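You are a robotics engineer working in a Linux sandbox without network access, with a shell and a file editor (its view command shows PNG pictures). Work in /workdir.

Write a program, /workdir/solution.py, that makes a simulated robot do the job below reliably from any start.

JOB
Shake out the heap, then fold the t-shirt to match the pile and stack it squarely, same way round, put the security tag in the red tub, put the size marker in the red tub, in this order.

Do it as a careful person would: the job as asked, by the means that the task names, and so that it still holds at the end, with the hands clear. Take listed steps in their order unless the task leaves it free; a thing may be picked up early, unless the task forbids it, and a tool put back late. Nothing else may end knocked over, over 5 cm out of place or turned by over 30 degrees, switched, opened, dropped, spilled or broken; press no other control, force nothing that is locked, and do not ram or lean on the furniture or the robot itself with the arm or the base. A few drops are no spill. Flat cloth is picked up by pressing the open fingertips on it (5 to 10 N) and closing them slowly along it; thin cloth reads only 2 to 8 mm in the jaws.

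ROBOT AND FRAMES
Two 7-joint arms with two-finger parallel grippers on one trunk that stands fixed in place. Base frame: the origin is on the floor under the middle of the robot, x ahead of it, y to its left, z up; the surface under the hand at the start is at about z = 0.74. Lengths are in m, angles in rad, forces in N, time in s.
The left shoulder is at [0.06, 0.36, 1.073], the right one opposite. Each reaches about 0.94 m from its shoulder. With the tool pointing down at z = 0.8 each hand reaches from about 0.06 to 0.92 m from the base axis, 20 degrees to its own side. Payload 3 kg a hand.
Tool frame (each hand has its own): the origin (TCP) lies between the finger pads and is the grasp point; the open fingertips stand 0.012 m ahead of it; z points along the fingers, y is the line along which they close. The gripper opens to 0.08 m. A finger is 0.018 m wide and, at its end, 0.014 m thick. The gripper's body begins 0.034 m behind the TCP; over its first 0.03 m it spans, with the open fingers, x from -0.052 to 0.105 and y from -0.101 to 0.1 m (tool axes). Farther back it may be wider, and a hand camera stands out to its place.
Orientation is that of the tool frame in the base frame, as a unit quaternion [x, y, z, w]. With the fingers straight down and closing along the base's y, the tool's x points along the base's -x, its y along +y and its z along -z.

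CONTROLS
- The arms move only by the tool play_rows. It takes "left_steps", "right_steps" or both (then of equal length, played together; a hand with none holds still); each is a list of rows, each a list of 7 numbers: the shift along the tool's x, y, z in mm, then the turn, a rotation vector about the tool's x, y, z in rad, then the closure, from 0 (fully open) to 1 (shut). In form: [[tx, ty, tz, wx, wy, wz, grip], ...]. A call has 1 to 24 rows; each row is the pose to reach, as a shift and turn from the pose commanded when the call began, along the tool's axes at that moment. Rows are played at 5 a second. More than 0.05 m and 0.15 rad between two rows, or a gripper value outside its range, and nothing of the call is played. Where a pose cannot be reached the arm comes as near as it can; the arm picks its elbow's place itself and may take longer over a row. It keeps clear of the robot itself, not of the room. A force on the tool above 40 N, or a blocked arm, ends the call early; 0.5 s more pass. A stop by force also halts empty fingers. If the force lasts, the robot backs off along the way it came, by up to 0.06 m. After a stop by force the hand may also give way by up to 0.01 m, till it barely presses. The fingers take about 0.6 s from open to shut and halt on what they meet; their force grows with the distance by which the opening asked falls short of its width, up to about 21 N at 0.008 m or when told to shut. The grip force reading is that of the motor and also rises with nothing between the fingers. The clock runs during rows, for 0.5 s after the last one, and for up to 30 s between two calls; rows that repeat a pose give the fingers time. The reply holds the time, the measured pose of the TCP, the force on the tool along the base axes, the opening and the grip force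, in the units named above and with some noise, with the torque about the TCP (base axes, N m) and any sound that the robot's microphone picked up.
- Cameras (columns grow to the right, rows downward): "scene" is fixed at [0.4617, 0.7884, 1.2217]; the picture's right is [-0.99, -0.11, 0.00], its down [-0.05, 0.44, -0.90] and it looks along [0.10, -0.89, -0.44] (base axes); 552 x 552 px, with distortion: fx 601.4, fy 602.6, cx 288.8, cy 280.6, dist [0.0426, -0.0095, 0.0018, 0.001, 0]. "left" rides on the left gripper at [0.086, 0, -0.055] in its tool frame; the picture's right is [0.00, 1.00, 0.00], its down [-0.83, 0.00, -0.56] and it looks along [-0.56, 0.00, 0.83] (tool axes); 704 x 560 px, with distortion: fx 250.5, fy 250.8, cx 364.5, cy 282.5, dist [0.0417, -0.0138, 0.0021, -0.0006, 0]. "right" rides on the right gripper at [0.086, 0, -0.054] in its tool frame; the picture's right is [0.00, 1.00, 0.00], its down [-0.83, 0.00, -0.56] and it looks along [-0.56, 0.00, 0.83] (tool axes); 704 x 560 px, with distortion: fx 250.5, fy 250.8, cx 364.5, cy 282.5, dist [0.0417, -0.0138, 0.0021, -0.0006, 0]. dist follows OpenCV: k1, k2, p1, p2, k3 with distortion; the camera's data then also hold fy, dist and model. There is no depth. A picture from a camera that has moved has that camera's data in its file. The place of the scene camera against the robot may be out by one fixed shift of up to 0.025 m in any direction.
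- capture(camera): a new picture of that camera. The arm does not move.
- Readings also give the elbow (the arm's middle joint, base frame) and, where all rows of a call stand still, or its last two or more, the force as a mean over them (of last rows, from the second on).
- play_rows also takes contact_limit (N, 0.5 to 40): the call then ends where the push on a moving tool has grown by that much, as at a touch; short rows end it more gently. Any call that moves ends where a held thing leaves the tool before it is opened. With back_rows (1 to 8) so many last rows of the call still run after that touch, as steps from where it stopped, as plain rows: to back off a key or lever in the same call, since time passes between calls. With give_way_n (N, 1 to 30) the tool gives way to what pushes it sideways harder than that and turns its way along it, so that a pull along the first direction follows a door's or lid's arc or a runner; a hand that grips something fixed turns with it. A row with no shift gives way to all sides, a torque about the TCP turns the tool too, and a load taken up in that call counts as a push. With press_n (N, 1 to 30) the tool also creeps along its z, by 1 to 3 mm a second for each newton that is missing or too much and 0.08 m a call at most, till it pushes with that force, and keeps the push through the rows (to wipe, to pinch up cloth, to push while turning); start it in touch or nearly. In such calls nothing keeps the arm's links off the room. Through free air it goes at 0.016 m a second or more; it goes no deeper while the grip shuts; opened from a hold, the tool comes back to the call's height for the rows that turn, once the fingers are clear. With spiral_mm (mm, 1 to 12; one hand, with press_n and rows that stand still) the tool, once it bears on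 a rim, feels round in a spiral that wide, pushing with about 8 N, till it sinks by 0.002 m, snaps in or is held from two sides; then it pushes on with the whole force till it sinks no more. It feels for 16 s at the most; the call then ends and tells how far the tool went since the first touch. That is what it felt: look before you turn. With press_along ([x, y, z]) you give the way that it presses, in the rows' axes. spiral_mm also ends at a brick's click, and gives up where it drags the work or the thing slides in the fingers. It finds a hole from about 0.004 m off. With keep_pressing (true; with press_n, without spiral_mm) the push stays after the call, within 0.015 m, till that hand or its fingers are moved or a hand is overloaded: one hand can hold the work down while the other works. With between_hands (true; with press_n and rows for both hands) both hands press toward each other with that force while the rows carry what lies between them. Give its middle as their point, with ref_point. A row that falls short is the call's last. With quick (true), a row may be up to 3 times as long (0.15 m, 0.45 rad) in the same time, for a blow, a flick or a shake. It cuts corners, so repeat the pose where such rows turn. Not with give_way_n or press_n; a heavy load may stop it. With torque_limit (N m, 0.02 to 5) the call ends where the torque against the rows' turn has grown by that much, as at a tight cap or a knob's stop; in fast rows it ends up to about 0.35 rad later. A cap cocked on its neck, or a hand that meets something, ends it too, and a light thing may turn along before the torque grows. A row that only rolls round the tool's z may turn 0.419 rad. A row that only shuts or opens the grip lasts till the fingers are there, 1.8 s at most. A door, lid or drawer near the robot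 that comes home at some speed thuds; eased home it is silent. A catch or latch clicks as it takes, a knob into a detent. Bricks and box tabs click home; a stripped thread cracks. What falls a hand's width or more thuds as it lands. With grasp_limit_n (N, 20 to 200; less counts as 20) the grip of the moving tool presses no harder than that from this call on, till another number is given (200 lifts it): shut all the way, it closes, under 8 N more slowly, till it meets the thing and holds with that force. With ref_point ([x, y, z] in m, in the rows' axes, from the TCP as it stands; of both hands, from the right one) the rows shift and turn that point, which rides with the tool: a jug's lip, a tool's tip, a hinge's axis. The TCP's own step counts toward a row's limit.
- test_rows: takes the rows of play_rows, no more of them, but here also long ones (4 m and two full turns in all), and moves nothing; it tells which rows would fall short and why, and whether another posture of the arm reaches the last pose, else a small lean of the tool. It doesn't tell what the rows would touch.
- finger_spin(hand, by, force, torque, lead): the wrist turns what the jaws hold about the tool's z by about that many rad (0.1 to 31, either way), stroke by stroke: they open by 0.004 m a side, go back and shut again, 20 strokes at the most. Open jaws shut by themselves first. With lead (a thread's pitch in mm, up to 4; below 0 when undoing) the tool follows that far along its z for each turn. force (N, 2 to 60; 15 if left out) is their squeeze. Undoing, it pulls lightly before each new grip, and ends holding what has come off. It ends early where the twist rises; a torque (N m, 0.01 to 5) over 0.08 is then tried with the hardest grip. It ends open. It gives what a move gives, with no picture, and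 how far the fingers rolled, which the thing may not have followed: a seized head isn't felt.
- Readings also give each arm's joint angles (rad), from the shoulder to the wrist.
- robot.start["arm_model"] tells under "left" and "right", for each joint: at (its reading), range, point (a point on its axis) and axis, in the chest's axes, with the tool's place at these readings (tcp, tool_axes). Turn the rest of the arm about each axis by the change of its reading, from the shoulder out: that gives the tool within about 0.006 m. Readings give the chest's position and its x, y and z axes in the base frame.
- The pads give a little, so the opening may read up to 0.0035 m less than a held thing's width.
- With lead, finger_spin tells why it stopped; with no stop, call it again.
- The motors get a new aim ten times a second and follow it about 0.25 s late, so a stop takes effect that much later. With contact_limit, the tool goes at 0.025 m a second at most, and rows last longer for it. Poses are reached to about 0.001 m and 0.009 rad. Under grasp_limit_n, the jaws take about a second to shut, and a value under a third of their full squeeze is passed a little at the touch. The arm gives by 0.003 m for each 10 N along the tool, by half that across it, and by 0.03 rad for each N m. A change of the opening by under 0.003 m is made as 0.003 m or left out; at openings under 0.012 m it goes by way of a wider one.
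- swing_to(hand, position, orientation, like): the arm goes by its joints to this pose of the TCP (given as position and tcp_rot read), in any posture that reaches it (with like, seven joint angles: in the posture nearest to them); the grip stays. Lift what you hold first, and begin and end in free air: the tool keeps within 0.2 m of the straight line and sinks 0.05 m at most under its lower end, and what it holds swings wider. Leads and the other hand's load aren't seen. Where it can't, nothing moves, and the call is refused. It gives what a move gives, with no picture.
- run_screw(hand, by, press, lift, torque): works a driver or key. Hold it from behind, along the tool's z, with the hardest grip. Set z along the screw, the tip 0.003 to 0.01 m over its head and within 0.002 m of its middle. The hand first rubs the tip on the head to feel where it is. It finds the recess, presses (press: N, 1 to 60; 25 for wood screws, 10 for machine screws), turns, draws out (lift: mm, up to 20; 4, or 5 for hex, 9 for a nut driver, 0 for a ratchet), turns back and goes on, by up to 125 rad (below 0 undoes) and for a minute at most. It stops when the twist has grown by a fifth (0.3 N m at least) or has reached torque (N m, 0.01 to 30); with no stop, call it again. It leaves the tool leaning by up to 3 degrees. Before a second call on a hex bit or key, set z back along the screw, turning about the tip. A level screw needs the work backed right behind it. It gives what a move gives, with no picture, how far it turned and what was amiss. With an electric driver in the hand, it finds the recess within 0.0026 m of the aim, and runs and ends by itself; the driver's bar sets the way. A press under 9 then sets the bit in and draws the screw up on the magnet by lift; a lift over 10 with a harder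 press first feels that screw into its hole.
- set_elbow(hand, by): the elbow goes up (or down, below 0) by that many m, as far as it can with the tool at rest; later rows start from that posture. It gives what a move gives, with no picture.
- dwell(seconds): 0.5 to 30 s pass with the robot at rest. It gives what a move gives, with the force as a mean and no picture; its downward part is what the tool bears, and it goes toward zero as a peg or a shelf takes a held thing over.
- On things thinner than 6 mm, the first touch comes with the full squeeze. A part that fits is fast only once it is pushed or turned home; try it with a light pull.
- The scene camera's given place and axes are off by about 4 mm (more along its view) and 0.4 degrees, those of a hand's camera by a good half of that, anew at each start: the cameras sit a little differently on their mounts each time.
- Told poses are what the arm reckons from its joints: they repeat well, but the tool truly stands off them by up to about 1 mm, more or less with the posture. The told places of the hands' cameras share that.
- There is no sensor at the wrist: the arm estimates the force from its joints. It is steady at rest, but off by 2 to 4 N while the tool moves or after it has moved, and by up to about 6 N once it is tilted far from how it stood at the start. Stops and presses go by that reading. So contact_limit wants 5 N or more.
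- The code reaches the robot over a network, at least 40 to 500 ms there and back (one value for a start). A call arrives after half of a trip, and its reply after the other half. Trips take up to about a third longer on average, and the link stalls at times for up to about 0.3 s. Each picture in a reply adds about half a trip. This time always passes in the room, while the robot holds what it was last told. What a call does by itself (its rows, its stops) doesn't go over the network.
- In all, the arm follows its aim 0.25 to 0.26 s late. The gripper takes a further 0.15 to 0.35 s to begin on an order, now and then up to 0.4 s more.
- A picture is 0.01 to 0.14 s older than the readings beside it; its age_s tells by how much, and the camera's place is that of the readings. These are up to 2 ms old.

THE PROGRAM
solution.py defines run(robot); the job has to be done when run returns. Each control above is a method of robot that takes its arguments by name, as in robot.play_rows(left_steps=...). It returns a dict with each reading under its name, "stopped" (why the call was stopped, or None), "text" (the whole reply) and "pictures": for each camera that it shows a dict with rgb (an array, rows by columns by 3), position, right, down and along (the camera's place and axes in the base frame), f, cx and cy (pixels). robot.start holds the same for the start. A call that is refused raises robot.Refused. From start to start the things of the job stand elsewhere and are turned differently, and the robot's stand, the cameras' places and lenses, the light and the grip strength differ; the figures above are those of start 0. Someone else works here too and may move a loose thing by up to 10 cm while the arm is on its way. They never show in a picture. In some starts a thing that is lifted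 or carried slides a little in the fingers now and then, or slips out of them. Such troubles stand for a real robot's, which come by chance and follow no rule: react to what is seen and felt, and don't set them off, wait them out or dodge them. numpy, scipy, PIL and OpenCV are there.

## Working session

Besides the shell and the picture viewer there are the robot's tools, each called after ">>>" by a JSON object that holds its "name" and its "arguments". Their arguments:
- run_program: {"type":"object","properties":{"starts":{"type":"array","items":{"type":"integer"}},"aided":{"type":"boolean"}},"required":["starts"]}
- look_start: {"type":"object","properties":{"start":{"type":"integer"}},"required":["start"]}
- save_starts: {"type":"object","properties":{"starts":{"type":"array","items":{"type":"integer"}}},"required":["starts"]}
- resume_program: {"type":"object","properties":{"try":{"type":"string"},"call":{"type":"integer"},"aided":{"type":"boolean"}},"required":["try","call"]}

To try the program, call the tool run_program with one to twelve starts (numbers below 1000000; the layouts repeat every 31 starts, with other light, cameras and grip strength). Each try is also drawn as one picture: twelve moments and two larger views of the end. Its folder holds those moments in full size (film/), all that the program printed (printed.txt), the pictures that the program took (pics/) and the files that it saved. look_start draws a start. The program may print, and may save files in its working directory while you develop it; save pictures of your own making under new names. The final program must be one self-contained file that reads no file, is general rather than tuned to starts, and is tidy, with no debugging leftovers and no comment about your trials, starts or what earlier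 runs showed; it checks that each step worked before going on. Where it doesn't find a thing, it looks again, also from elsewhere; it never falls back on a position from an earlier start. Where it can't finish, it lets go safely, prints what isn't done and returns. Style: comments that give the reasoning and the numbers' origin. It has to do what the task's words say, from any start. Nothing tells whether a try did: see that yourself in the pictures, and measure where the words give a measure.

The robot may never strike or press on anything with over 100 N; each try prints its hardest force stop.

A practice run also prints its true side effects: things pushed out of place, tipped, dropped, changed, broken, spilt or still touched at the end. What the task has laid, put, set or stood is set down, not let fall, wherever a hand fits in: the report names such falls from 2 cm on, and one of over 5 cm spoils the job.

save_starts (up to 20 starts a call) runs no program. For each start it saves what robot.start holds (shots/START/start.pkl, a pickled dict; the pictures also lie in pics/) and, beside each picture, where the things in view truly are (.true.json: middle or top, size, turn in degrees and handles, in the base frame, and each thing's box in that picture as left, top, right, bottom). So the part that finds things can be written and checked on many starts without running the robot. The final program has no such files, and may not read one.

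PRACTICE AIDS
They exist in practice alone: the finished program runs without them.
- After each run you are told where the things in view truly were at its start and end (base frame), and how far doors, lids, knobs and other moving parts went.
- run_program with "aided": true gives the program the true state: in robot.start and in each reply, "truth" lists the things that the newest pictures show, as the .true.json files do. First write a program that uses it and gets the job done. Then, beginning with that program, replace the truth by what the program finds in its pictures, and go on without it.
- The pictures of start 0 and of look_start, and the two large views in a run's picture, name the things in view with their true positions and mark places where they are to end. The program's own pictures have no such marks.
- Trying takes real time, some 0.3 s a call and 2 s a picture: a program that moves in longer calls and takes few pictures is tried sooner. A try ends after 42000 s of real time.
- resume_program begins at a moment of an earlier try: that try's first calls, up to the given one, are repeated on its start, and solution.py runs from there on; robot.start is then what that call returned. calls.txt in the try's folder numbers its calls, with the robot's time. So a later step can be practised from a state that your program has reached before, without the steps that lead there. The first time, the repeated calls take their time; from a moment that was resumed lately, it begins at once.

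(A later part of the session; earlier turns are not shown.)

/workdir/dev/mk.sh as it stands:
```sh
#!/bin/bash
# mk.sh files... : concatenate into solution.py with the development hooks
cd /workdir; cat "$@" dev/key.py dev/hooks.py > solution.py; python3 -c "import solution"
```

View /workdir/dev/o.png

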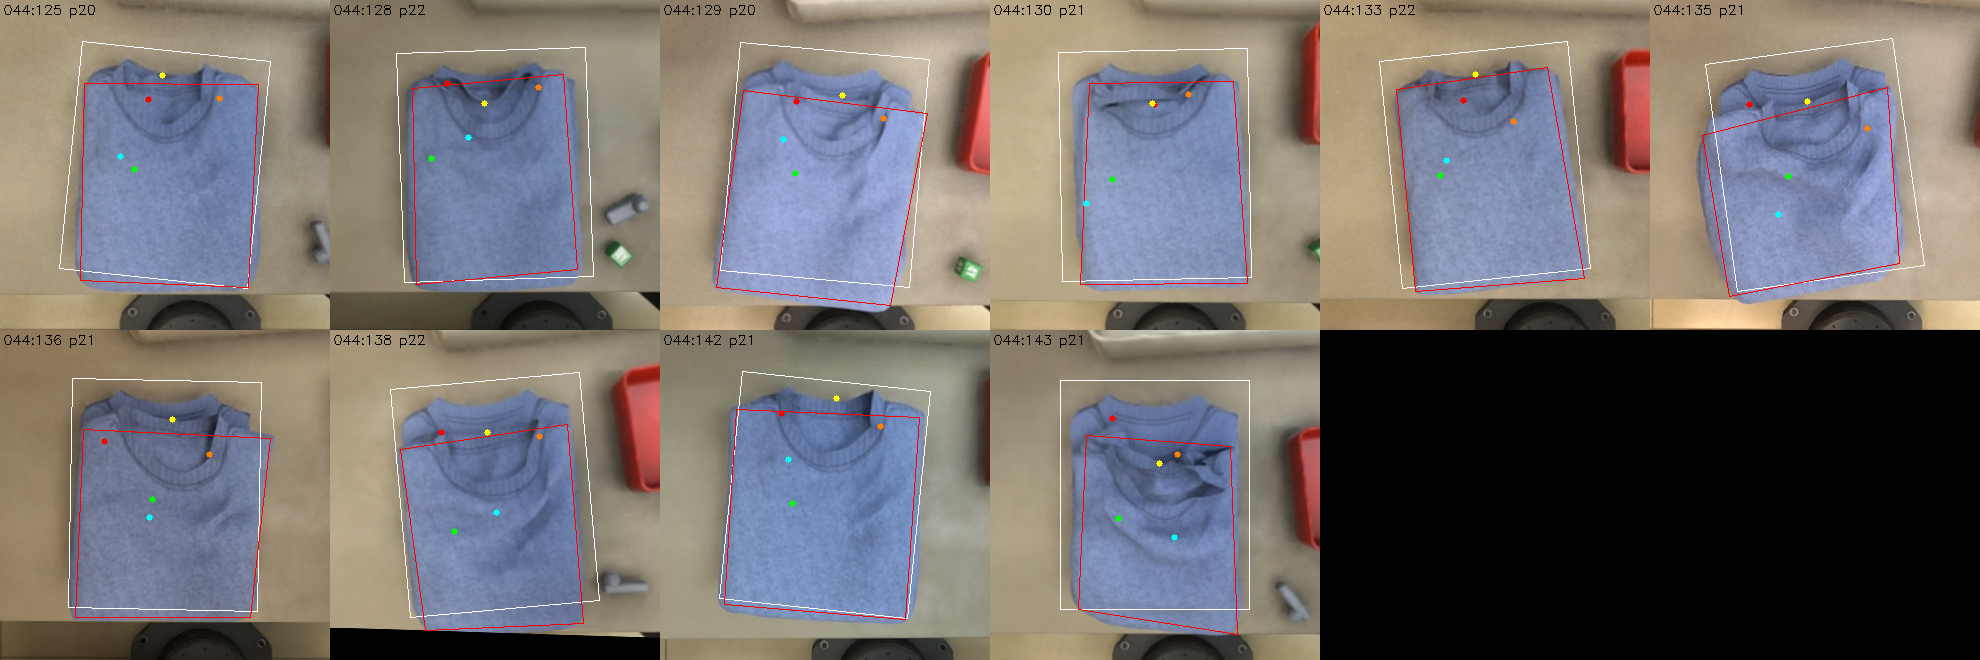

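```bash
cd /workdir && wc -l src/*.py && cat mk.sh
```

```text
  207 src/a_base.py
  220 src/b_vision.py
  645 src/c_job.py
  132 src/d_small.py
   13 src/dry.py
   40 src/x.py
   63 src/z_dev.py
 1320 total
#!/bin/bash
# mk.sh [extra files] : development build
cd /workdir; (cat src/a_base.py src/b_vision.py src/c_job.py; [ -f src/d_small.py ] && cat src/d_small.py; echo; echo "DRY=False; ATTEMPTS=${ATTEMPTS:-2}; CAP=${CAP:-9999}; HARD=${HARD:-9999}; SMALL=${SMALL:-True}; ANYFACE=${ANYFACE:-False}; VARS=dict(${VARS:-[]})"; cat /dev/null "$@" src/z_dev.py) > solution.py; python3 -c "import solution"
```

```bash
cd /workdir && cat src/c_job.py | head -520
```

```text
HEM_HOLD = 0.296
PACKET_HOLD = 0.132
OVERHANG = 0.055


def swung(point, angle):
    pivot = SHOULDER["right"][:2]
    return pivot + turn(angle * UP)[:2, :2] @ (np.array(point) - pivot)


class Line:
    def __init__(self, far, direction, swing, drift=0.0, skew=0.0):
        self.far = swung(far, swing)
        self.inward = heading(direction + swing)
        self.across = left_of(-self.inward)
        self.drift, self.skew = drift, skew

    def point(self, run, width=0.0):
        between = heading(bearing(self.across) + np.interp(run, (0.22, 0.43), (0, self.skew)))
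        return self.far + run * (self.inward + self.drift * self.across) + width * between


def fit_hem(cloth):
    return Fit(cloth, hem_template, np.arange(-1.0, 0.25, 0.04), 0.03)


class Job:
    def __init__(self, robot):
        self.arms = Arms(robot)
        self.pile = None
        self.left_turn = 0.0
        self.picked_at = None
        self.set_edge(NOMINAL_EDGE)

    def set_edge(self, edge):
        self.edge = edge
        swing = -max(edge - NOMINAL_EDGE - 0.005, 0) / 0.72
        self.station = swung([0.445, 0.40], swing)
        self.wide_line = Line([0.665, 0.24], 2.741, swing, drift=0.08)
        self.hem_line = Line([0.70, 0.25], 2.678, swing / 2, skew=0.3)
        self.fold_line = Line([0.70, 0.25], 2.678, swing / 2, drift=-0.04)

    # ---- looking ----

    def picture_from(self, position, lean=-0.25):
        here = self.arms.position("left")
        rise = [(at(here, max(here[2], 0.85)),)] * int(here[2] < 0.85)
        self.arms.move(left=rise + [(position, reaching("left", position, tool(0, lean)), OPEN, 0.1)])
        return self.arms.look("left")

    def survey(self, y=0.55):
        return Cloth(self.picture_from(np.array([0.66, y, 1.12])), self.pile, self.edge)

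    def locate_pile(self):
        guesses = [self.pile.centre] if self.pile else []
        for guess in guesses + [np.array([0.58, y]) for y in (0.1, 0.25, -0.05)]:
            for _ in range(2):
                picture = self.picture_from(at(guess + [0.07, 0], 1.07))
                pile = find_pile(picture)
                if pile is None:
                    break
                if length(pile.centre - guess) < 0.04:
                    self.pile = pile
                    log("pile", pile.centre.round(3), round(bearing(pile.along), 3), round(pile.long, 3), round(pile.wide, 3), T_pile())  #dev
                    return picture
                guess = pile.centre
        raise Mishap("the pile was not found")

    def pile_left(self):
        return self.pile.corners()[:, 1].max()

    # ---- single moves ----

    def park_right(self):
        self.arms.swing("right", [0.45, -0.28, 1.05], FINGERS_DOWN, [0, 0, 0, 2.2, 0, 0.95, 0])

    def ready_right(self, angle=0.65):
        position = at(SHOULDER["right"][:2] + 0.66 * heading(angle), 0.99)
        self.arms.swing("right", position, stretched_right(position, 0.6), [angle - 0.1, 0.6, 0, 1.8, -0.3, 0.3, -2.7])

    def pinch(self, hand, xy, rot, gap, floor=TABLE_Z):
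        arms, grip, back = self.arms, opening(gap), -rot[:, 2]
        edge = 0.009 * np.sign(np.round(rot[2, 0], 2)) * rot[:, 0]
        touch = at(xy, floor + 0.004) + 0.012 * back + edge
        arms.move(**{hand: [(touch + 0.1 * back, rot, grip, 0.1), (touch + 0.025 * back,),
                            (touch + 0.003 * back, None, None, 0.012)]})
        here = arms.position(hand)
        arms.play({hand: [(here, rot, grip)] * 4 + [(here, rot, SHUT)]}, press_n=7,
                  press_along=list(map(float, rot.T @ -UP)))
        log("pinch", hand[0], T_what(xy), f"g{arms.gap(hand) * 1000:.1f}")  #dev
        if DRY: return True  #dev
        return 0.001 < arms.gap(hand) < 0.02

    def pinch_left(self, xy, closing, gap=0.04, later=0.0, travel=(0, 0)):
        yaw = left_yaw(xy, closing, later)
        self.left_turn = yaw + later
        return self.pinch("left", xy, left_tool(yaw, at(xy, 0.755), at(xy + travel, 0.768)), gap)

    def right_can_pinch(self, xy):
        body = xy + np.array([[0.072, -0.08], [0.0, -0.045]])
        return (0.79 < length(xy - SHOULDER["right"][:2]) < 0.866 and length(xy - self.station) < 0.12
                and xy[0] > self.edge + 0.008 and self.pile.outside(body).min() > 0.012)

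    def pinch_right(self, xy, gap):
        lean = np.interp(length(xy - SHOULDER["right"][:2]), (0.8, 0.86), (0.3, 0.6))
        return self.pinch("right", xy, stretched_right(at(xy, 0), lean), gap)

    def stroke(self, xy, shift, spin=0.0, gap=0.03, closing=None, floor=TABLE_Z):
        arms, grip = self.arms, opening(gap)
        yaw = left_yaw(xy, left_of(shift) if closing is None else closing, spin)
        rot = left_tool(yaw, at(xy, 0.755), at(xy + shift, 0.755))
        arms.move(left=[(at(xy, 0.85), rot, grip, 0.1), (at(xy, floor + 0.035),),
                        (at(xy, floor + 0.019), None, None, 0.012)])
        z = arms.position("left")[2]
        shares = [0] * 3 + list(np.linspace(0, 1, int(max(length(shift) / 0.015, abs(spin) / 0.05)) + 2)) + [1]
        arms.play({"left": [(at(xy + k * shift, z), turn(k * spin * UP) @ rot, grip) for k in shares]},
                  press_n=7, press_along=list(map(float, rot.T @ -UP)))
        log("stroke", xy.round(2), shift.round(2), round(spin, 2))  #dev

    def pinch_outline(self, choose, cloth=None, hold=None):
        """Pinch, with the left hand, the point of the outline that `choose` picks."""
        for attempt in range(4):
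            cloth = cloth or self.survey()
            point = choose(cloth)
            inward = cloth.inward(point)
            if point[0] < self.edge + 0.004 and attempt < 2:
                on_table = cloth.points[cloth.points[:, 0] > self.edge + 0.03]
                if len(on_table):
                    self.stroke(on_table[length(on_table - point).argmin()], np.array([0.08, 0.0]))
                    cloth = None
                    continue
            if length(point - self.arms.position("right")[:2]) < 0.2:
                raise Mishap("the place to pinch is too near the other hand")
            later = 0.0
            if hold is not None:
                later = wrap(bearing(hold) - bearing(point - self.arms.position("right")[:2]))
            if self.pinch_left(point + (0.014 + 0.004 * attempt) * inward, inward, later=later):
                return point
            self.arms.move(left=[(None, None, 0.4)])
            cloth = None
        raise Mishap("the cloth could not be pinched")

    def shake(self, xy, drop):
        top = at(xy, TABLE_Z + drop + 0.04)
        rot = reaching("left", top + 0.02 * UP, tool(-0.6))
        here = self.arms.position("left")
        self.arms.move(left=[(at(here, max(here[2], 0.9)), None, None, 0.05), (top, rot, None, 0.08)])
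        self.arms.play({"left": [(top + dz * UP, rot, SHUT) for dz in (-0.1, -0.1, 0.02, 0.02, -0.1, -0.1, 0, 0, 0, 0)]},
                       quick=True)
        self.check_hold("left")

    def check_hold(self, *hands):
        if DRY: return  #dev
        for hand in hands:
            if self.arms.gap(hand) < 0.0008:
                raise Mishap(f"the shirt slipped from the {hand} hand")

    def shake_and_trail(self, drop):
        start = np.array([0.56, min(self.pile_left() + 0.06, 0.3)])
        way = unit(np.array([0.1, 1.0]))
        self.shake(start, drop)
        end = at(start + (drop + 0.07) * way, 0.77)
        self.arms.move(left=[(at(start + 0.11 * way, TABLE_Z + drop - 0.02),),
                             (end - at(0.03 * way, 0), reaching("left", end, tool(-0.6)), None, 0.06), (end,),
                             (None, None, 0.35)])
        return end[:2]

    def shake_and_take_far_end(self):
        for _ in range(3):
            released = self.shake_and_trail(0.49)
            end = self.pinch_outline(lambda cloth: cloth.best(length(cloth.outline - released) - 0.15 * cloth.cover))
            if length(end - released) > 0.38:
                return

    def hand_over(self):
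        arms = self.arms
        meet = np.array([0.55, 0.36, 0.975])
        out = unit(meet[:2] - SHOULDER["right"][:2])
        giving, taking = tool(bearing(out) - np.pi, 0.9), stretched_right(meet, 1.1)
        grasp = meet + 0.018 * giving[:, 2] - 0.016 * UP + 0.004 * taking[:, 2]
        back = -at(out, 0)
        arms.move(left=[(meet, giving, None, 0.05), (None,)],
                  right=[(grasp + 0.2 * back + 0.03 * UP, taking, 0.2, 0.05), (grasp + 0.1 * back, None, None, 0.1)])
        arms.move(right=[(grasp + 0.04 * back,), (grasp, None, None, 0.02), (None, None, SHUT)])
        log("handover", f"g{arms.gap('right') * 1000:.1f}")  #dev
        self.check_hold("right")
        arms.move(left=[(None, None, 0.4)])
        arms.move(left=[(meet - 0.07 * giving[:, 2],), ([0.63, 0.56, 1.1], tool(-1.0), OPEN, 0.1)])

    def move_right(self, position, pace=0.03):
        position = np.array(position)
        self.arms.move(right=[(position, stretched_right(position), None, pace)])

    # ---- the shirt between both hands ----

    def pair_pose(self, line, run, z, width):
        right, left = at(line.point(run), z), at(line.point(run, width), z)
        return (right, stretched_right(right), SHUT), (left, reaching("left", left, tool(self.left_turn)), SHUT)

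    def pair_to(self, line, width, *stops, pace=0.045):
        poses = [self.pair_pose(line, run, z, width) for run, z in stops]
        self.arms.move(right=[(*right, pace) for right, _ in poses], left=[(*left, pace) for _, left in poses])

    def lift_pair(self, width):
        arms = self.arms
        right, left = self.pair_pose(self.hem_line, 0.22, 1.19, width)
        lifted = {hand: at(arms.position(hand), max(arms.position(hand)[2], 0.88)) for hand in SHOULDER}
        arms.move(right=[(lifted["right"], None, None, 0.06), (*right, 0.06)],
                  left=[(lifted["left"], None, None, 0.06), (*left, 0.06)])
        self.check_hold("left", "right")

    def pull_taut(self):
        """Lift the shirt by both hands and part them till it is taut. Returns the width to hold it at."""
        arms = self.arms
        apart = lambda: length(arms.position("left") - arms.position("right"))
        start = np.clip(apart() - 0.04, 0.22, 0.35)
        self.lift_pair(start)
        if DRY: return 0.41  #dev
        widths = np.arange(start + 0.006, 0.42, 0.006)
        arms.play({"left": [self.pair_pose(self.hem_line, 0.22, 1.19, w)[1] for w in widths]}, contact_limit=5)
        log("taut", round(start, 2), round(apart(), 3), "stop" * bool(arms.state["stopped"]))  #dev
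        self.check_hold("left", "right")
        return max(0.22, apart() - (0.03 if arms.state["stopped"] else 0.005))

    def lay(self, line, width, runs, heights):
        shares = np.linspace(0, 1, 14)[1:]
        self.pair_to(line, width, *[(np.interp(k, (0, 1), runs), np.interp(k ** 1.25, (0, 1), heights)) for k in shares],
                     pace=0.048)

    def release(self, **wipes):
        arms = self.arms
        arms.move(**{hand: [(None, None, 0.72)] for hand in wipes})
        ends = {hand: arms.position(hand) + at(wipe, 0) for hand, wipe in wipes.items()}
        arms.move(**{hand: [(end, None, None, 0.012), (end - 0.09 * arms.rotation(hand)[:, 2],)]
                     for hand, end in ends.items()})

    def put_down_left(self, wipe):
        here = self.arms.position("left")
        rot = reaching("left", at(here, 0.77), tool(self.left_turn))
        self.arms.move(left=[(at(here, 0.768 + 0.1 * np.hypot(*rot[:2, 2])), rot, None, 0.03)])
        self.release(left=wipe)

    def drop_right(self):
        arms = self.arms
        arms.move(right=[(None, None, 0.4)])
        here = arms.position("right")
        back = here - 0.05 * arms.rotation("right")[:, 2]
        clear = at(here[:2] - 0.13 * unit((here - SHOULDER["right"])[:2]), 0.95)
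        arms.move(right=[(back, None, None, 0.03), (clear, stretched_right(clear, 0.25), None, 0.07)])
        self.ready_right()

    def lay_by_hem(self):
        line, width = self.hem_line, HEM_HOLD
        self.lift_pair(width)
        self.pair_to(line, width, *[(0.44, 1.19)] * 4, (0.43, 1.05))
        T_force("both")  #dev
        self.lay(line, width, (0.43, 0.012), (1.05, 0.802))
        self.check_hold("left", "right")

    def put_down_hem(self):
        line = self.hem_line
        right, _ = self.pair_pose(line, 0.012, 0.78 if self.pile_left() < 0.22 else 0.802, HEM_HOLD)
        _, left = self.pair_pose(line, 0.0, 0.768, HEM_HOLD)
        self.arms.move(right=[(*right, 0.02)], left=[(*left, 0.02)])
        self.release(left=-0.025 * line.inward, right=0.025 * heading(-0.9))
        self.move_right([0.55, 0.05, 0.98], 0.07)
        self.park_right()

    def lay_wide(self):
        line, width = self.wide_line, self.pull_taut()
        self.pair_to(line, width, (0.34, 1.19), (0.34, 1.19), (0.34, 1.19), (0.33, 1.10))
        self.lay(line, width, (0.33, 0.0), (1.10, 0.83))
        self.put_down_left(0.02 * line.across)
        return width

    # ---- step 1: shake out and open out ----

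    def lift_heap(self):
        for z in (0.812, 0.79, 0.77):
            picture = self.picture_from(np.array([0.72, self.pile.centre[1] + 0.3, 1.1]))
            centre = Cloth(picture, self.pile, self.edge, 0.785).points.mean(0)
            log("heap", centre.round(3), T_shirt())  #dev
            self.arms.move(left=[(at(centre, 0.9), reaching("left", at(centre, 0.9), tool()), 0.3, 0.1),
                                 (at(centre, z), None, None, 0.03), (None, None, SHUT)])
            if self.arms.gap("left") > 0.001:
                return
            self.arms.move(left=[(None, None, 0.3)])
        raise Mishap("the heap could not be gripped")

    def pinch_diagonal(self):
        self.shake(np.array([0.62, 0.7]), 0.5)
        self.ready_right(1.0)
        self.hand_over()
        self.move_right([0.54, 0.28, 0.93])
        T_force("right")  #dev
        held = self.arms.position("right")[:2]
        self.pinch_outline(lambda cloth: cloth.best(length(cloth.outline - held) - 0.1 * cloth.cover
                                                    - (cloth.outline[:, 1] < 0.45)), None, self.hem_line.across)

    def lay_wide_and_look(self):
        line = self.wide_line
        width = self.lay_wide()
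        cloth = self.survey()
        across, depth = (cloth.points - line.far) @ line.across, (cloth.points - line.far) @ line.inward
        right, left = (depth[abs(across - a) < 0.03].max(initial=0) for a in (0.08, width - 0.08))
        misfit = fit_hem(cloth).misfit
        log("wide area", round(cloth.area, 3), "depths", round(right, 2), round(left, 2), "hem", round(misfit, 3))  #dev
        return cloth, misfit < 0.012 and min(right, left) > 0.15

    def open_out(self):
        line = self.wide_line

        def near_left(cloth):
            return cloth.corner(line.inward + 0.9 * line.across)

        def deepest(cloth):
            return cloth.best(cloth.outline @ line.inward - 0.5 * cloth.cover)

        for _ in range(5):
            T_cap()  #dev
            self.pinch_diagonal()
            cloth, spread = self.lay_wide_and_look()
            blunt = cloth.cover[length(cloth.outline - near_left(cloth)).argmin()] > 0.35
            if not spread and not blunt:
                self.pinch_outline(near_left, cloth, self.hem_line.across)
                _, spread = self.lay_wide_and_look()
            self.drop_right()
            if spread:
                return
            self.park_right()
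            if blunt:
                log("blunt")  #dev
                self.pinch_outline(deepest)
            else:
                self.pinch_outline(near_left)
                self.shake_and_take_far_end()
        raise Mishap("the shirt did not open out")

    def take_hem(self):
        for _ in range(6):
            cloth = self.survey()
            fit = fit_hem(cloth)
            right, left = (cloth.corner(side * fit.side - fit.up, fit.point(0, 0.15 * side)) for side in (-1, 1))
            log("hem", round(fit.misfit, 3), right.round(3), left.round(3))  #dev
            if fit.misfit > 0.06:
                raise Mishap("the hem does not lie free")
            across = unit(left - right)
            up = -left_of(across)
            spot = right + 0.013 * up + 0.012 * across
            shift = self.station - spot
            if self.right_can_pinch(spot):
                if self.pinch_right(spot, 0.036):
                    break
                self.release(right=np.zeros(2))
                self.ready_right()
            elif shift @ across > 0.015 and spot[0] > self.edge + 0.008:
                self.stroke(left + 0.025 * (up - across), (shift @ across + 0.005) * across)
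            elif shift @ up > 0:
                self.stroke(right + 0.07 * up + 0.03 * across, shift + 0.01 * up)
            else:
                self.stroke(right + 0.025 * (up + across), shift)
        else:
            raise Mishap("the right hem corner could not be pinched")
        later = wrap(bearing(self.hem_line.across) - bearing(across))
        for inset in (0.013, 0.02):
            if self.pinch_left(left + inset * up - 0.012 * across, up, 0.036, later):
                return
            self.release(left=np.zeros(2))
        raise Mishap("the left hem corner could not be pinched")

    # ---- step 2: fold ----

    def fold_in_half(self):
        line = self.fold_line
        arc = [(0.012 + 0.32 * (1 - np.cos(a)) / 2, np.interp(a, (0, np.pi), (0.802, 0.778)) + 0.12 * np.sin(a))
               for a in np.linspace(0, np.pi, 17)]
        self.pair_to(line, HEM_HOLD, *arc[1:11])
        picture = self.arms.look("right")
        neck = find_neck(picture, line.point(0.385, HEM_HOLD / 2), line.inward)
        front, _ = front_neckline(picture, neck - 0.02 * line.inward, line.inward)
        log("seams", round(float(front), 3), T_face(), "seen", neck.round(3), "nominal", line.point(0.385, HEM_HOLD / 2).round(3))  #dev
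        if front > 0.04 and not ANYFACE:
            self.pair_to(line, HEM_HOLD, *arc[9::-1])
            self.put_down_hem()
            return False
        direction = bearing(line.inward) + 0.01
        far = neck - (arc[-1][0] + 0.056) * heading(direction) + HEM_HOLD / 2 * left_of(heading(direction))
        self.pair_to(Line(far, direction, 0.0), HEM_HOLD, *arc[11:])
        self.check_hold("left", "right")
        self.release(left=0.035 * line.inward, right=0.035 * line.inward)
        self.move_right([0.5, 0.15, 0.98], 0.07)
        self.park_right()
        return True

    def draw_onto_table(self):
        for _ in range(5):
            cloth = self.survey(0.5)
            fit = Fit(cloth, half_template, np.pi + np.arange(-0.7, 0.4, 0.02), 0.08)
            skew, size = wrap(bearing(fit.up) - np.pi), fit.local(cloth.points)[0].max()
            log("fit", round(fit.misfit, 3), fit.point(0.21).round(3), round(skew, 2), "size", round(size, 3), "area", round(cloth.area, 3))  #dev
            if fit.misfit > 0.08 or not 0.2 < size < 0.256:
                raise Mishap("the shirt is not folded in half")
            overhang = self.edge - min(fit.point(0.2, BODY_HALF)[0], fit.point(size, 0.05)[0])
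            crowding = 0.036 - min(self.pile.outside(fit.point(*corner)) for corner in ((0.035, 0.2), (0.13, 0.245)))
            if overhang < 0.003 and crowding < 0.008:
                return cloth, fit
            spin = np.clip(-skew, -0.35, 0.35)
            shift = np.array([max(overhang + 0.02 - 0.1 * spin, 0.005), max(crowding + 0.01 + 0.08 * spin, 0.01)])
            self.stroke(fit.point(0.05, -0.02), shift, spin, FULL_GAP, fit.side, TABLE_Z + 0.004)
        raise Mishap("the shirt could not be drawn onto the table")

    def carry_over(self, travel, height, low):
        start = self.arms.position("left")
        angles = np.linspace(0, np.pi, max(7, int(length(travel) / 0.018)))[1:]
        self.arms.move(left=[(at(start[:2] + travel * (1 - np.cos(a)) / 2,
                                 np.interp(a, (0, np.pi), (start[2], low)) + height * np.sin(a)),) for a in angles])
        self.check_hold("left")

    def carry_edge(self, edge, out, travel, height, low=0.768):
        for inset in (0.014, 0.019, 0.024):
            if self.pinch_left(edge - inset * out, out, 0.03, travel=travel):
                break
            self.release(left=np.zeros(2))
        else:
            raise Mishap("an edge could not be pinched")
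        self.carry_over(travel, height, low)
        self.release(left=min(0.045, 0.4 * length(travel) + 0.01) * unit(travel))

    def fold_sides(self, cloth, fit):
        up, side = fit.local(cloth.points)
        tips = [side[np.argmax(np.where(abs(sign * side - 0.055) < 0.035, up + 0.15 * sign * side, 0))] for sign in (1, -1)]
        fit.hem = fit.point(0, np.clip(np.mean(tips), -0.015, 0.015))
        half = PACKET_HALF - 0.009
        for sign, low in ((1, 0.773), (-1, 0.784)):
            out = sign * fit.side
            up, side = fit.local(cloth.points)
            cuff = cloth.points[np.argmax(np.where((up > 0.075) & (up < 0.12), sign * side, 0))]
            depth = sign * fit.local(cuff)[1] - half
            slack = np.interp(depth + half, (0.183, 0.197), (0.025, 0))
            self.carry_edge(cuff, out, -(2 * depth - 0.047 + slack) * out, 0.55 * depth - 0.006, low)
            cloth = self.survey(0.5)
            up, side = fit.local(cloth.outline)
            log("profile", sign, round(depth, 3), round(half, 3), [int(1000 * (sign * side)[abs(up - h) < 0.015].max(initial=-0.1)) for h in (0.02, 0.07, 0.12, 0.17)])  #dev
            edge = (sign * side)[(up > 0.05) & (up < 0.17)].max(initial=0)
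            if edge > 0.125:
                raise Mishap("a sleeve did not fold in")
            half -= np.clip(0.7 * (edge - PACKET_HALF), -0.02, 0.02)

    # ---- step 3: stack ----

    def push_to_edge(self):
        goal_y, size = max(0.455, self.pile_left() + 0.125), None
        for _ in range(6):
            picture = self.picture_from(np.array([self.edge + 0.14, goal_y, 1.03]))
            self.set_edge(find_edge(picture, self.edge, 0.015))
            cloth = Cloth(picture, self.pile, self.edge, TABLE_Z + 0.012)
            fit = Fit(cloth, packet_template, np.pi + np.arange(-0.7, 0.5, 0.02), PACKET_LENGTH / 2)
            up, side = fit.local(cloth.points)
            held = abs(abs(side) - PACKET_HOLD / 2) < 0.015
            if fit.misfit > 0.15 or not held.any():
                raise Mishap("the folds have come undone")
            fold, top = np.percentile(up[held], (1, 99))
            size = size or top - fold
            end, skew = fit.point(fold + size), wrap(bearing(fit.up) - np.pi)
            goal = np.array([self.edge - OVERHANG, goal_y])
            log("packet", round(fit.misfit, 3), "skew", round(skew, 2), "size", round(top - fold, 3), round(np.ptp(side), 3), "off", (end - goal).round(3), "edge", round(self.edge, 3))  #dev
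            if abs(skew) < 0.07 and abs(end[0] - goal[0]) < 0.008 and abs(end[1] - goal[1]) < 0.015:
                return end, skew, fit.point(fold)[0] - self.edge
            contact = end - 0.115 * fit.up
            self.stroke(contact, goal + [0.115, 0] - contact, -skew, FULL_GAP, fit.side, TABLE_Z + 0.008)
        raise Mishap("the folded shirt could not be slid to the table's edge")

    def packet_pose(self, hand, xy, z, yaw=0.0, pitch=0.0, apart=PACKET_HOLD):
        return at(xy + SIDE[hand] * apart / 2 * left_of(heading(yaw)), z), splayed(hand, yaw, pitch)

    def carry_packet(self, grip, *stops):
        self.arms.move(**{hand: [(*self.packet_pose(hand, *stop[:4]), grip, stop[4]) for stop in stops] for hand in SIDE})

    def take_packet(self, end):
        arms = self.arms

        def at_edge(inward, z, pace=0.012):
            return np.array([self.edge + inward, end[1]]), z, 0.0, 1.0, pace

        arms.move(left=[([0.55, 0.6, 1.05], tool(-0.8), OPEN, 0.1)])
        for hand, like in (("right", [1.75, 1.1, -0.7, 1.4, -0.8, 0.2, 0.65]), ("left", [-2.15, 1.25, 0.85, 2.65, -0.3, -0.1, -3.0])):
            for inward, z, apart in ((-0.05, 0.86, 0.22), (-0.03, 0.88, 0.2), (-0.01, 0.86, 0.28), (0.02, 0.9, 0.24), (-0.04, 0.83, 0.18)):
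                try:
                    arms.swing(hand, *self.packet_pose(hand, *at_edge(inward, z)[:4], apart), like)
                    break
                except Mishap:
                    log("refused", hand)  #dev
                    continue
            else:
                raise Mishap(f"the {hand} arm found no way to the table's edge")
        self.carry_packet(OPEN, at_edge(-0.055, 0.84, 0.03), at_edge(-0.055, 0.8, 0.03), at_edge(-0.049, 0.764, 0.02))
        arms.look("left")  #dev
        self.carry_packet(OPEN, at_edge(-0.03, 0.749), at_edge(-0.015, 0.751), at_edge(0.001, 0.765), at_edge(0.002, 0.785),
                          at_edge(0.016, 0.799))
        arms.look("left")  #dev
        arms.move(**{hand: [(None, None, SHUT)] for hand in SIDE})
        log("packet gaps", arms.gap("left"), arms.gap("right"))  #dev
        for hand in SIDE:
            if arms.gap(hand) < 0.0055:
                deeper = arms.position(hand) + 0.012 * arms.rotation(hand)[:, 2]
                arms.move(**{hand: [(None, None, opening(0.04))]})
                arms.move(**{hand: [(deeper, None, None, 0.006), (None, None, SHUT)]})
                log("again", hand, arms.gap(hand))  #dev
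        self.check_hold("left", "right")

    def lay_on_pile(self, end, skew, drop):
        arms, pile = self.arms, self.pile
        start = np.array([self.edge, end[1]])
        landing = np.array([-(drop + OVERHANG + 0.015) / 2, 0.012])

        def over_pile(along, above, pace=0.02, pitch=0.0):
            return pile.centre + along * pile.along - 0.005 * pile.across, PILE_TOP + above, bearing(pile.along) - skew, pitch, pace

        self.carry_packet(SHUT, (start + [0.03, -0.01], 0.86, 0.0, 0.65, 0.02), (start + [0.04, -0.04], 0.95, 0.0, 0.3, 0.02),
```

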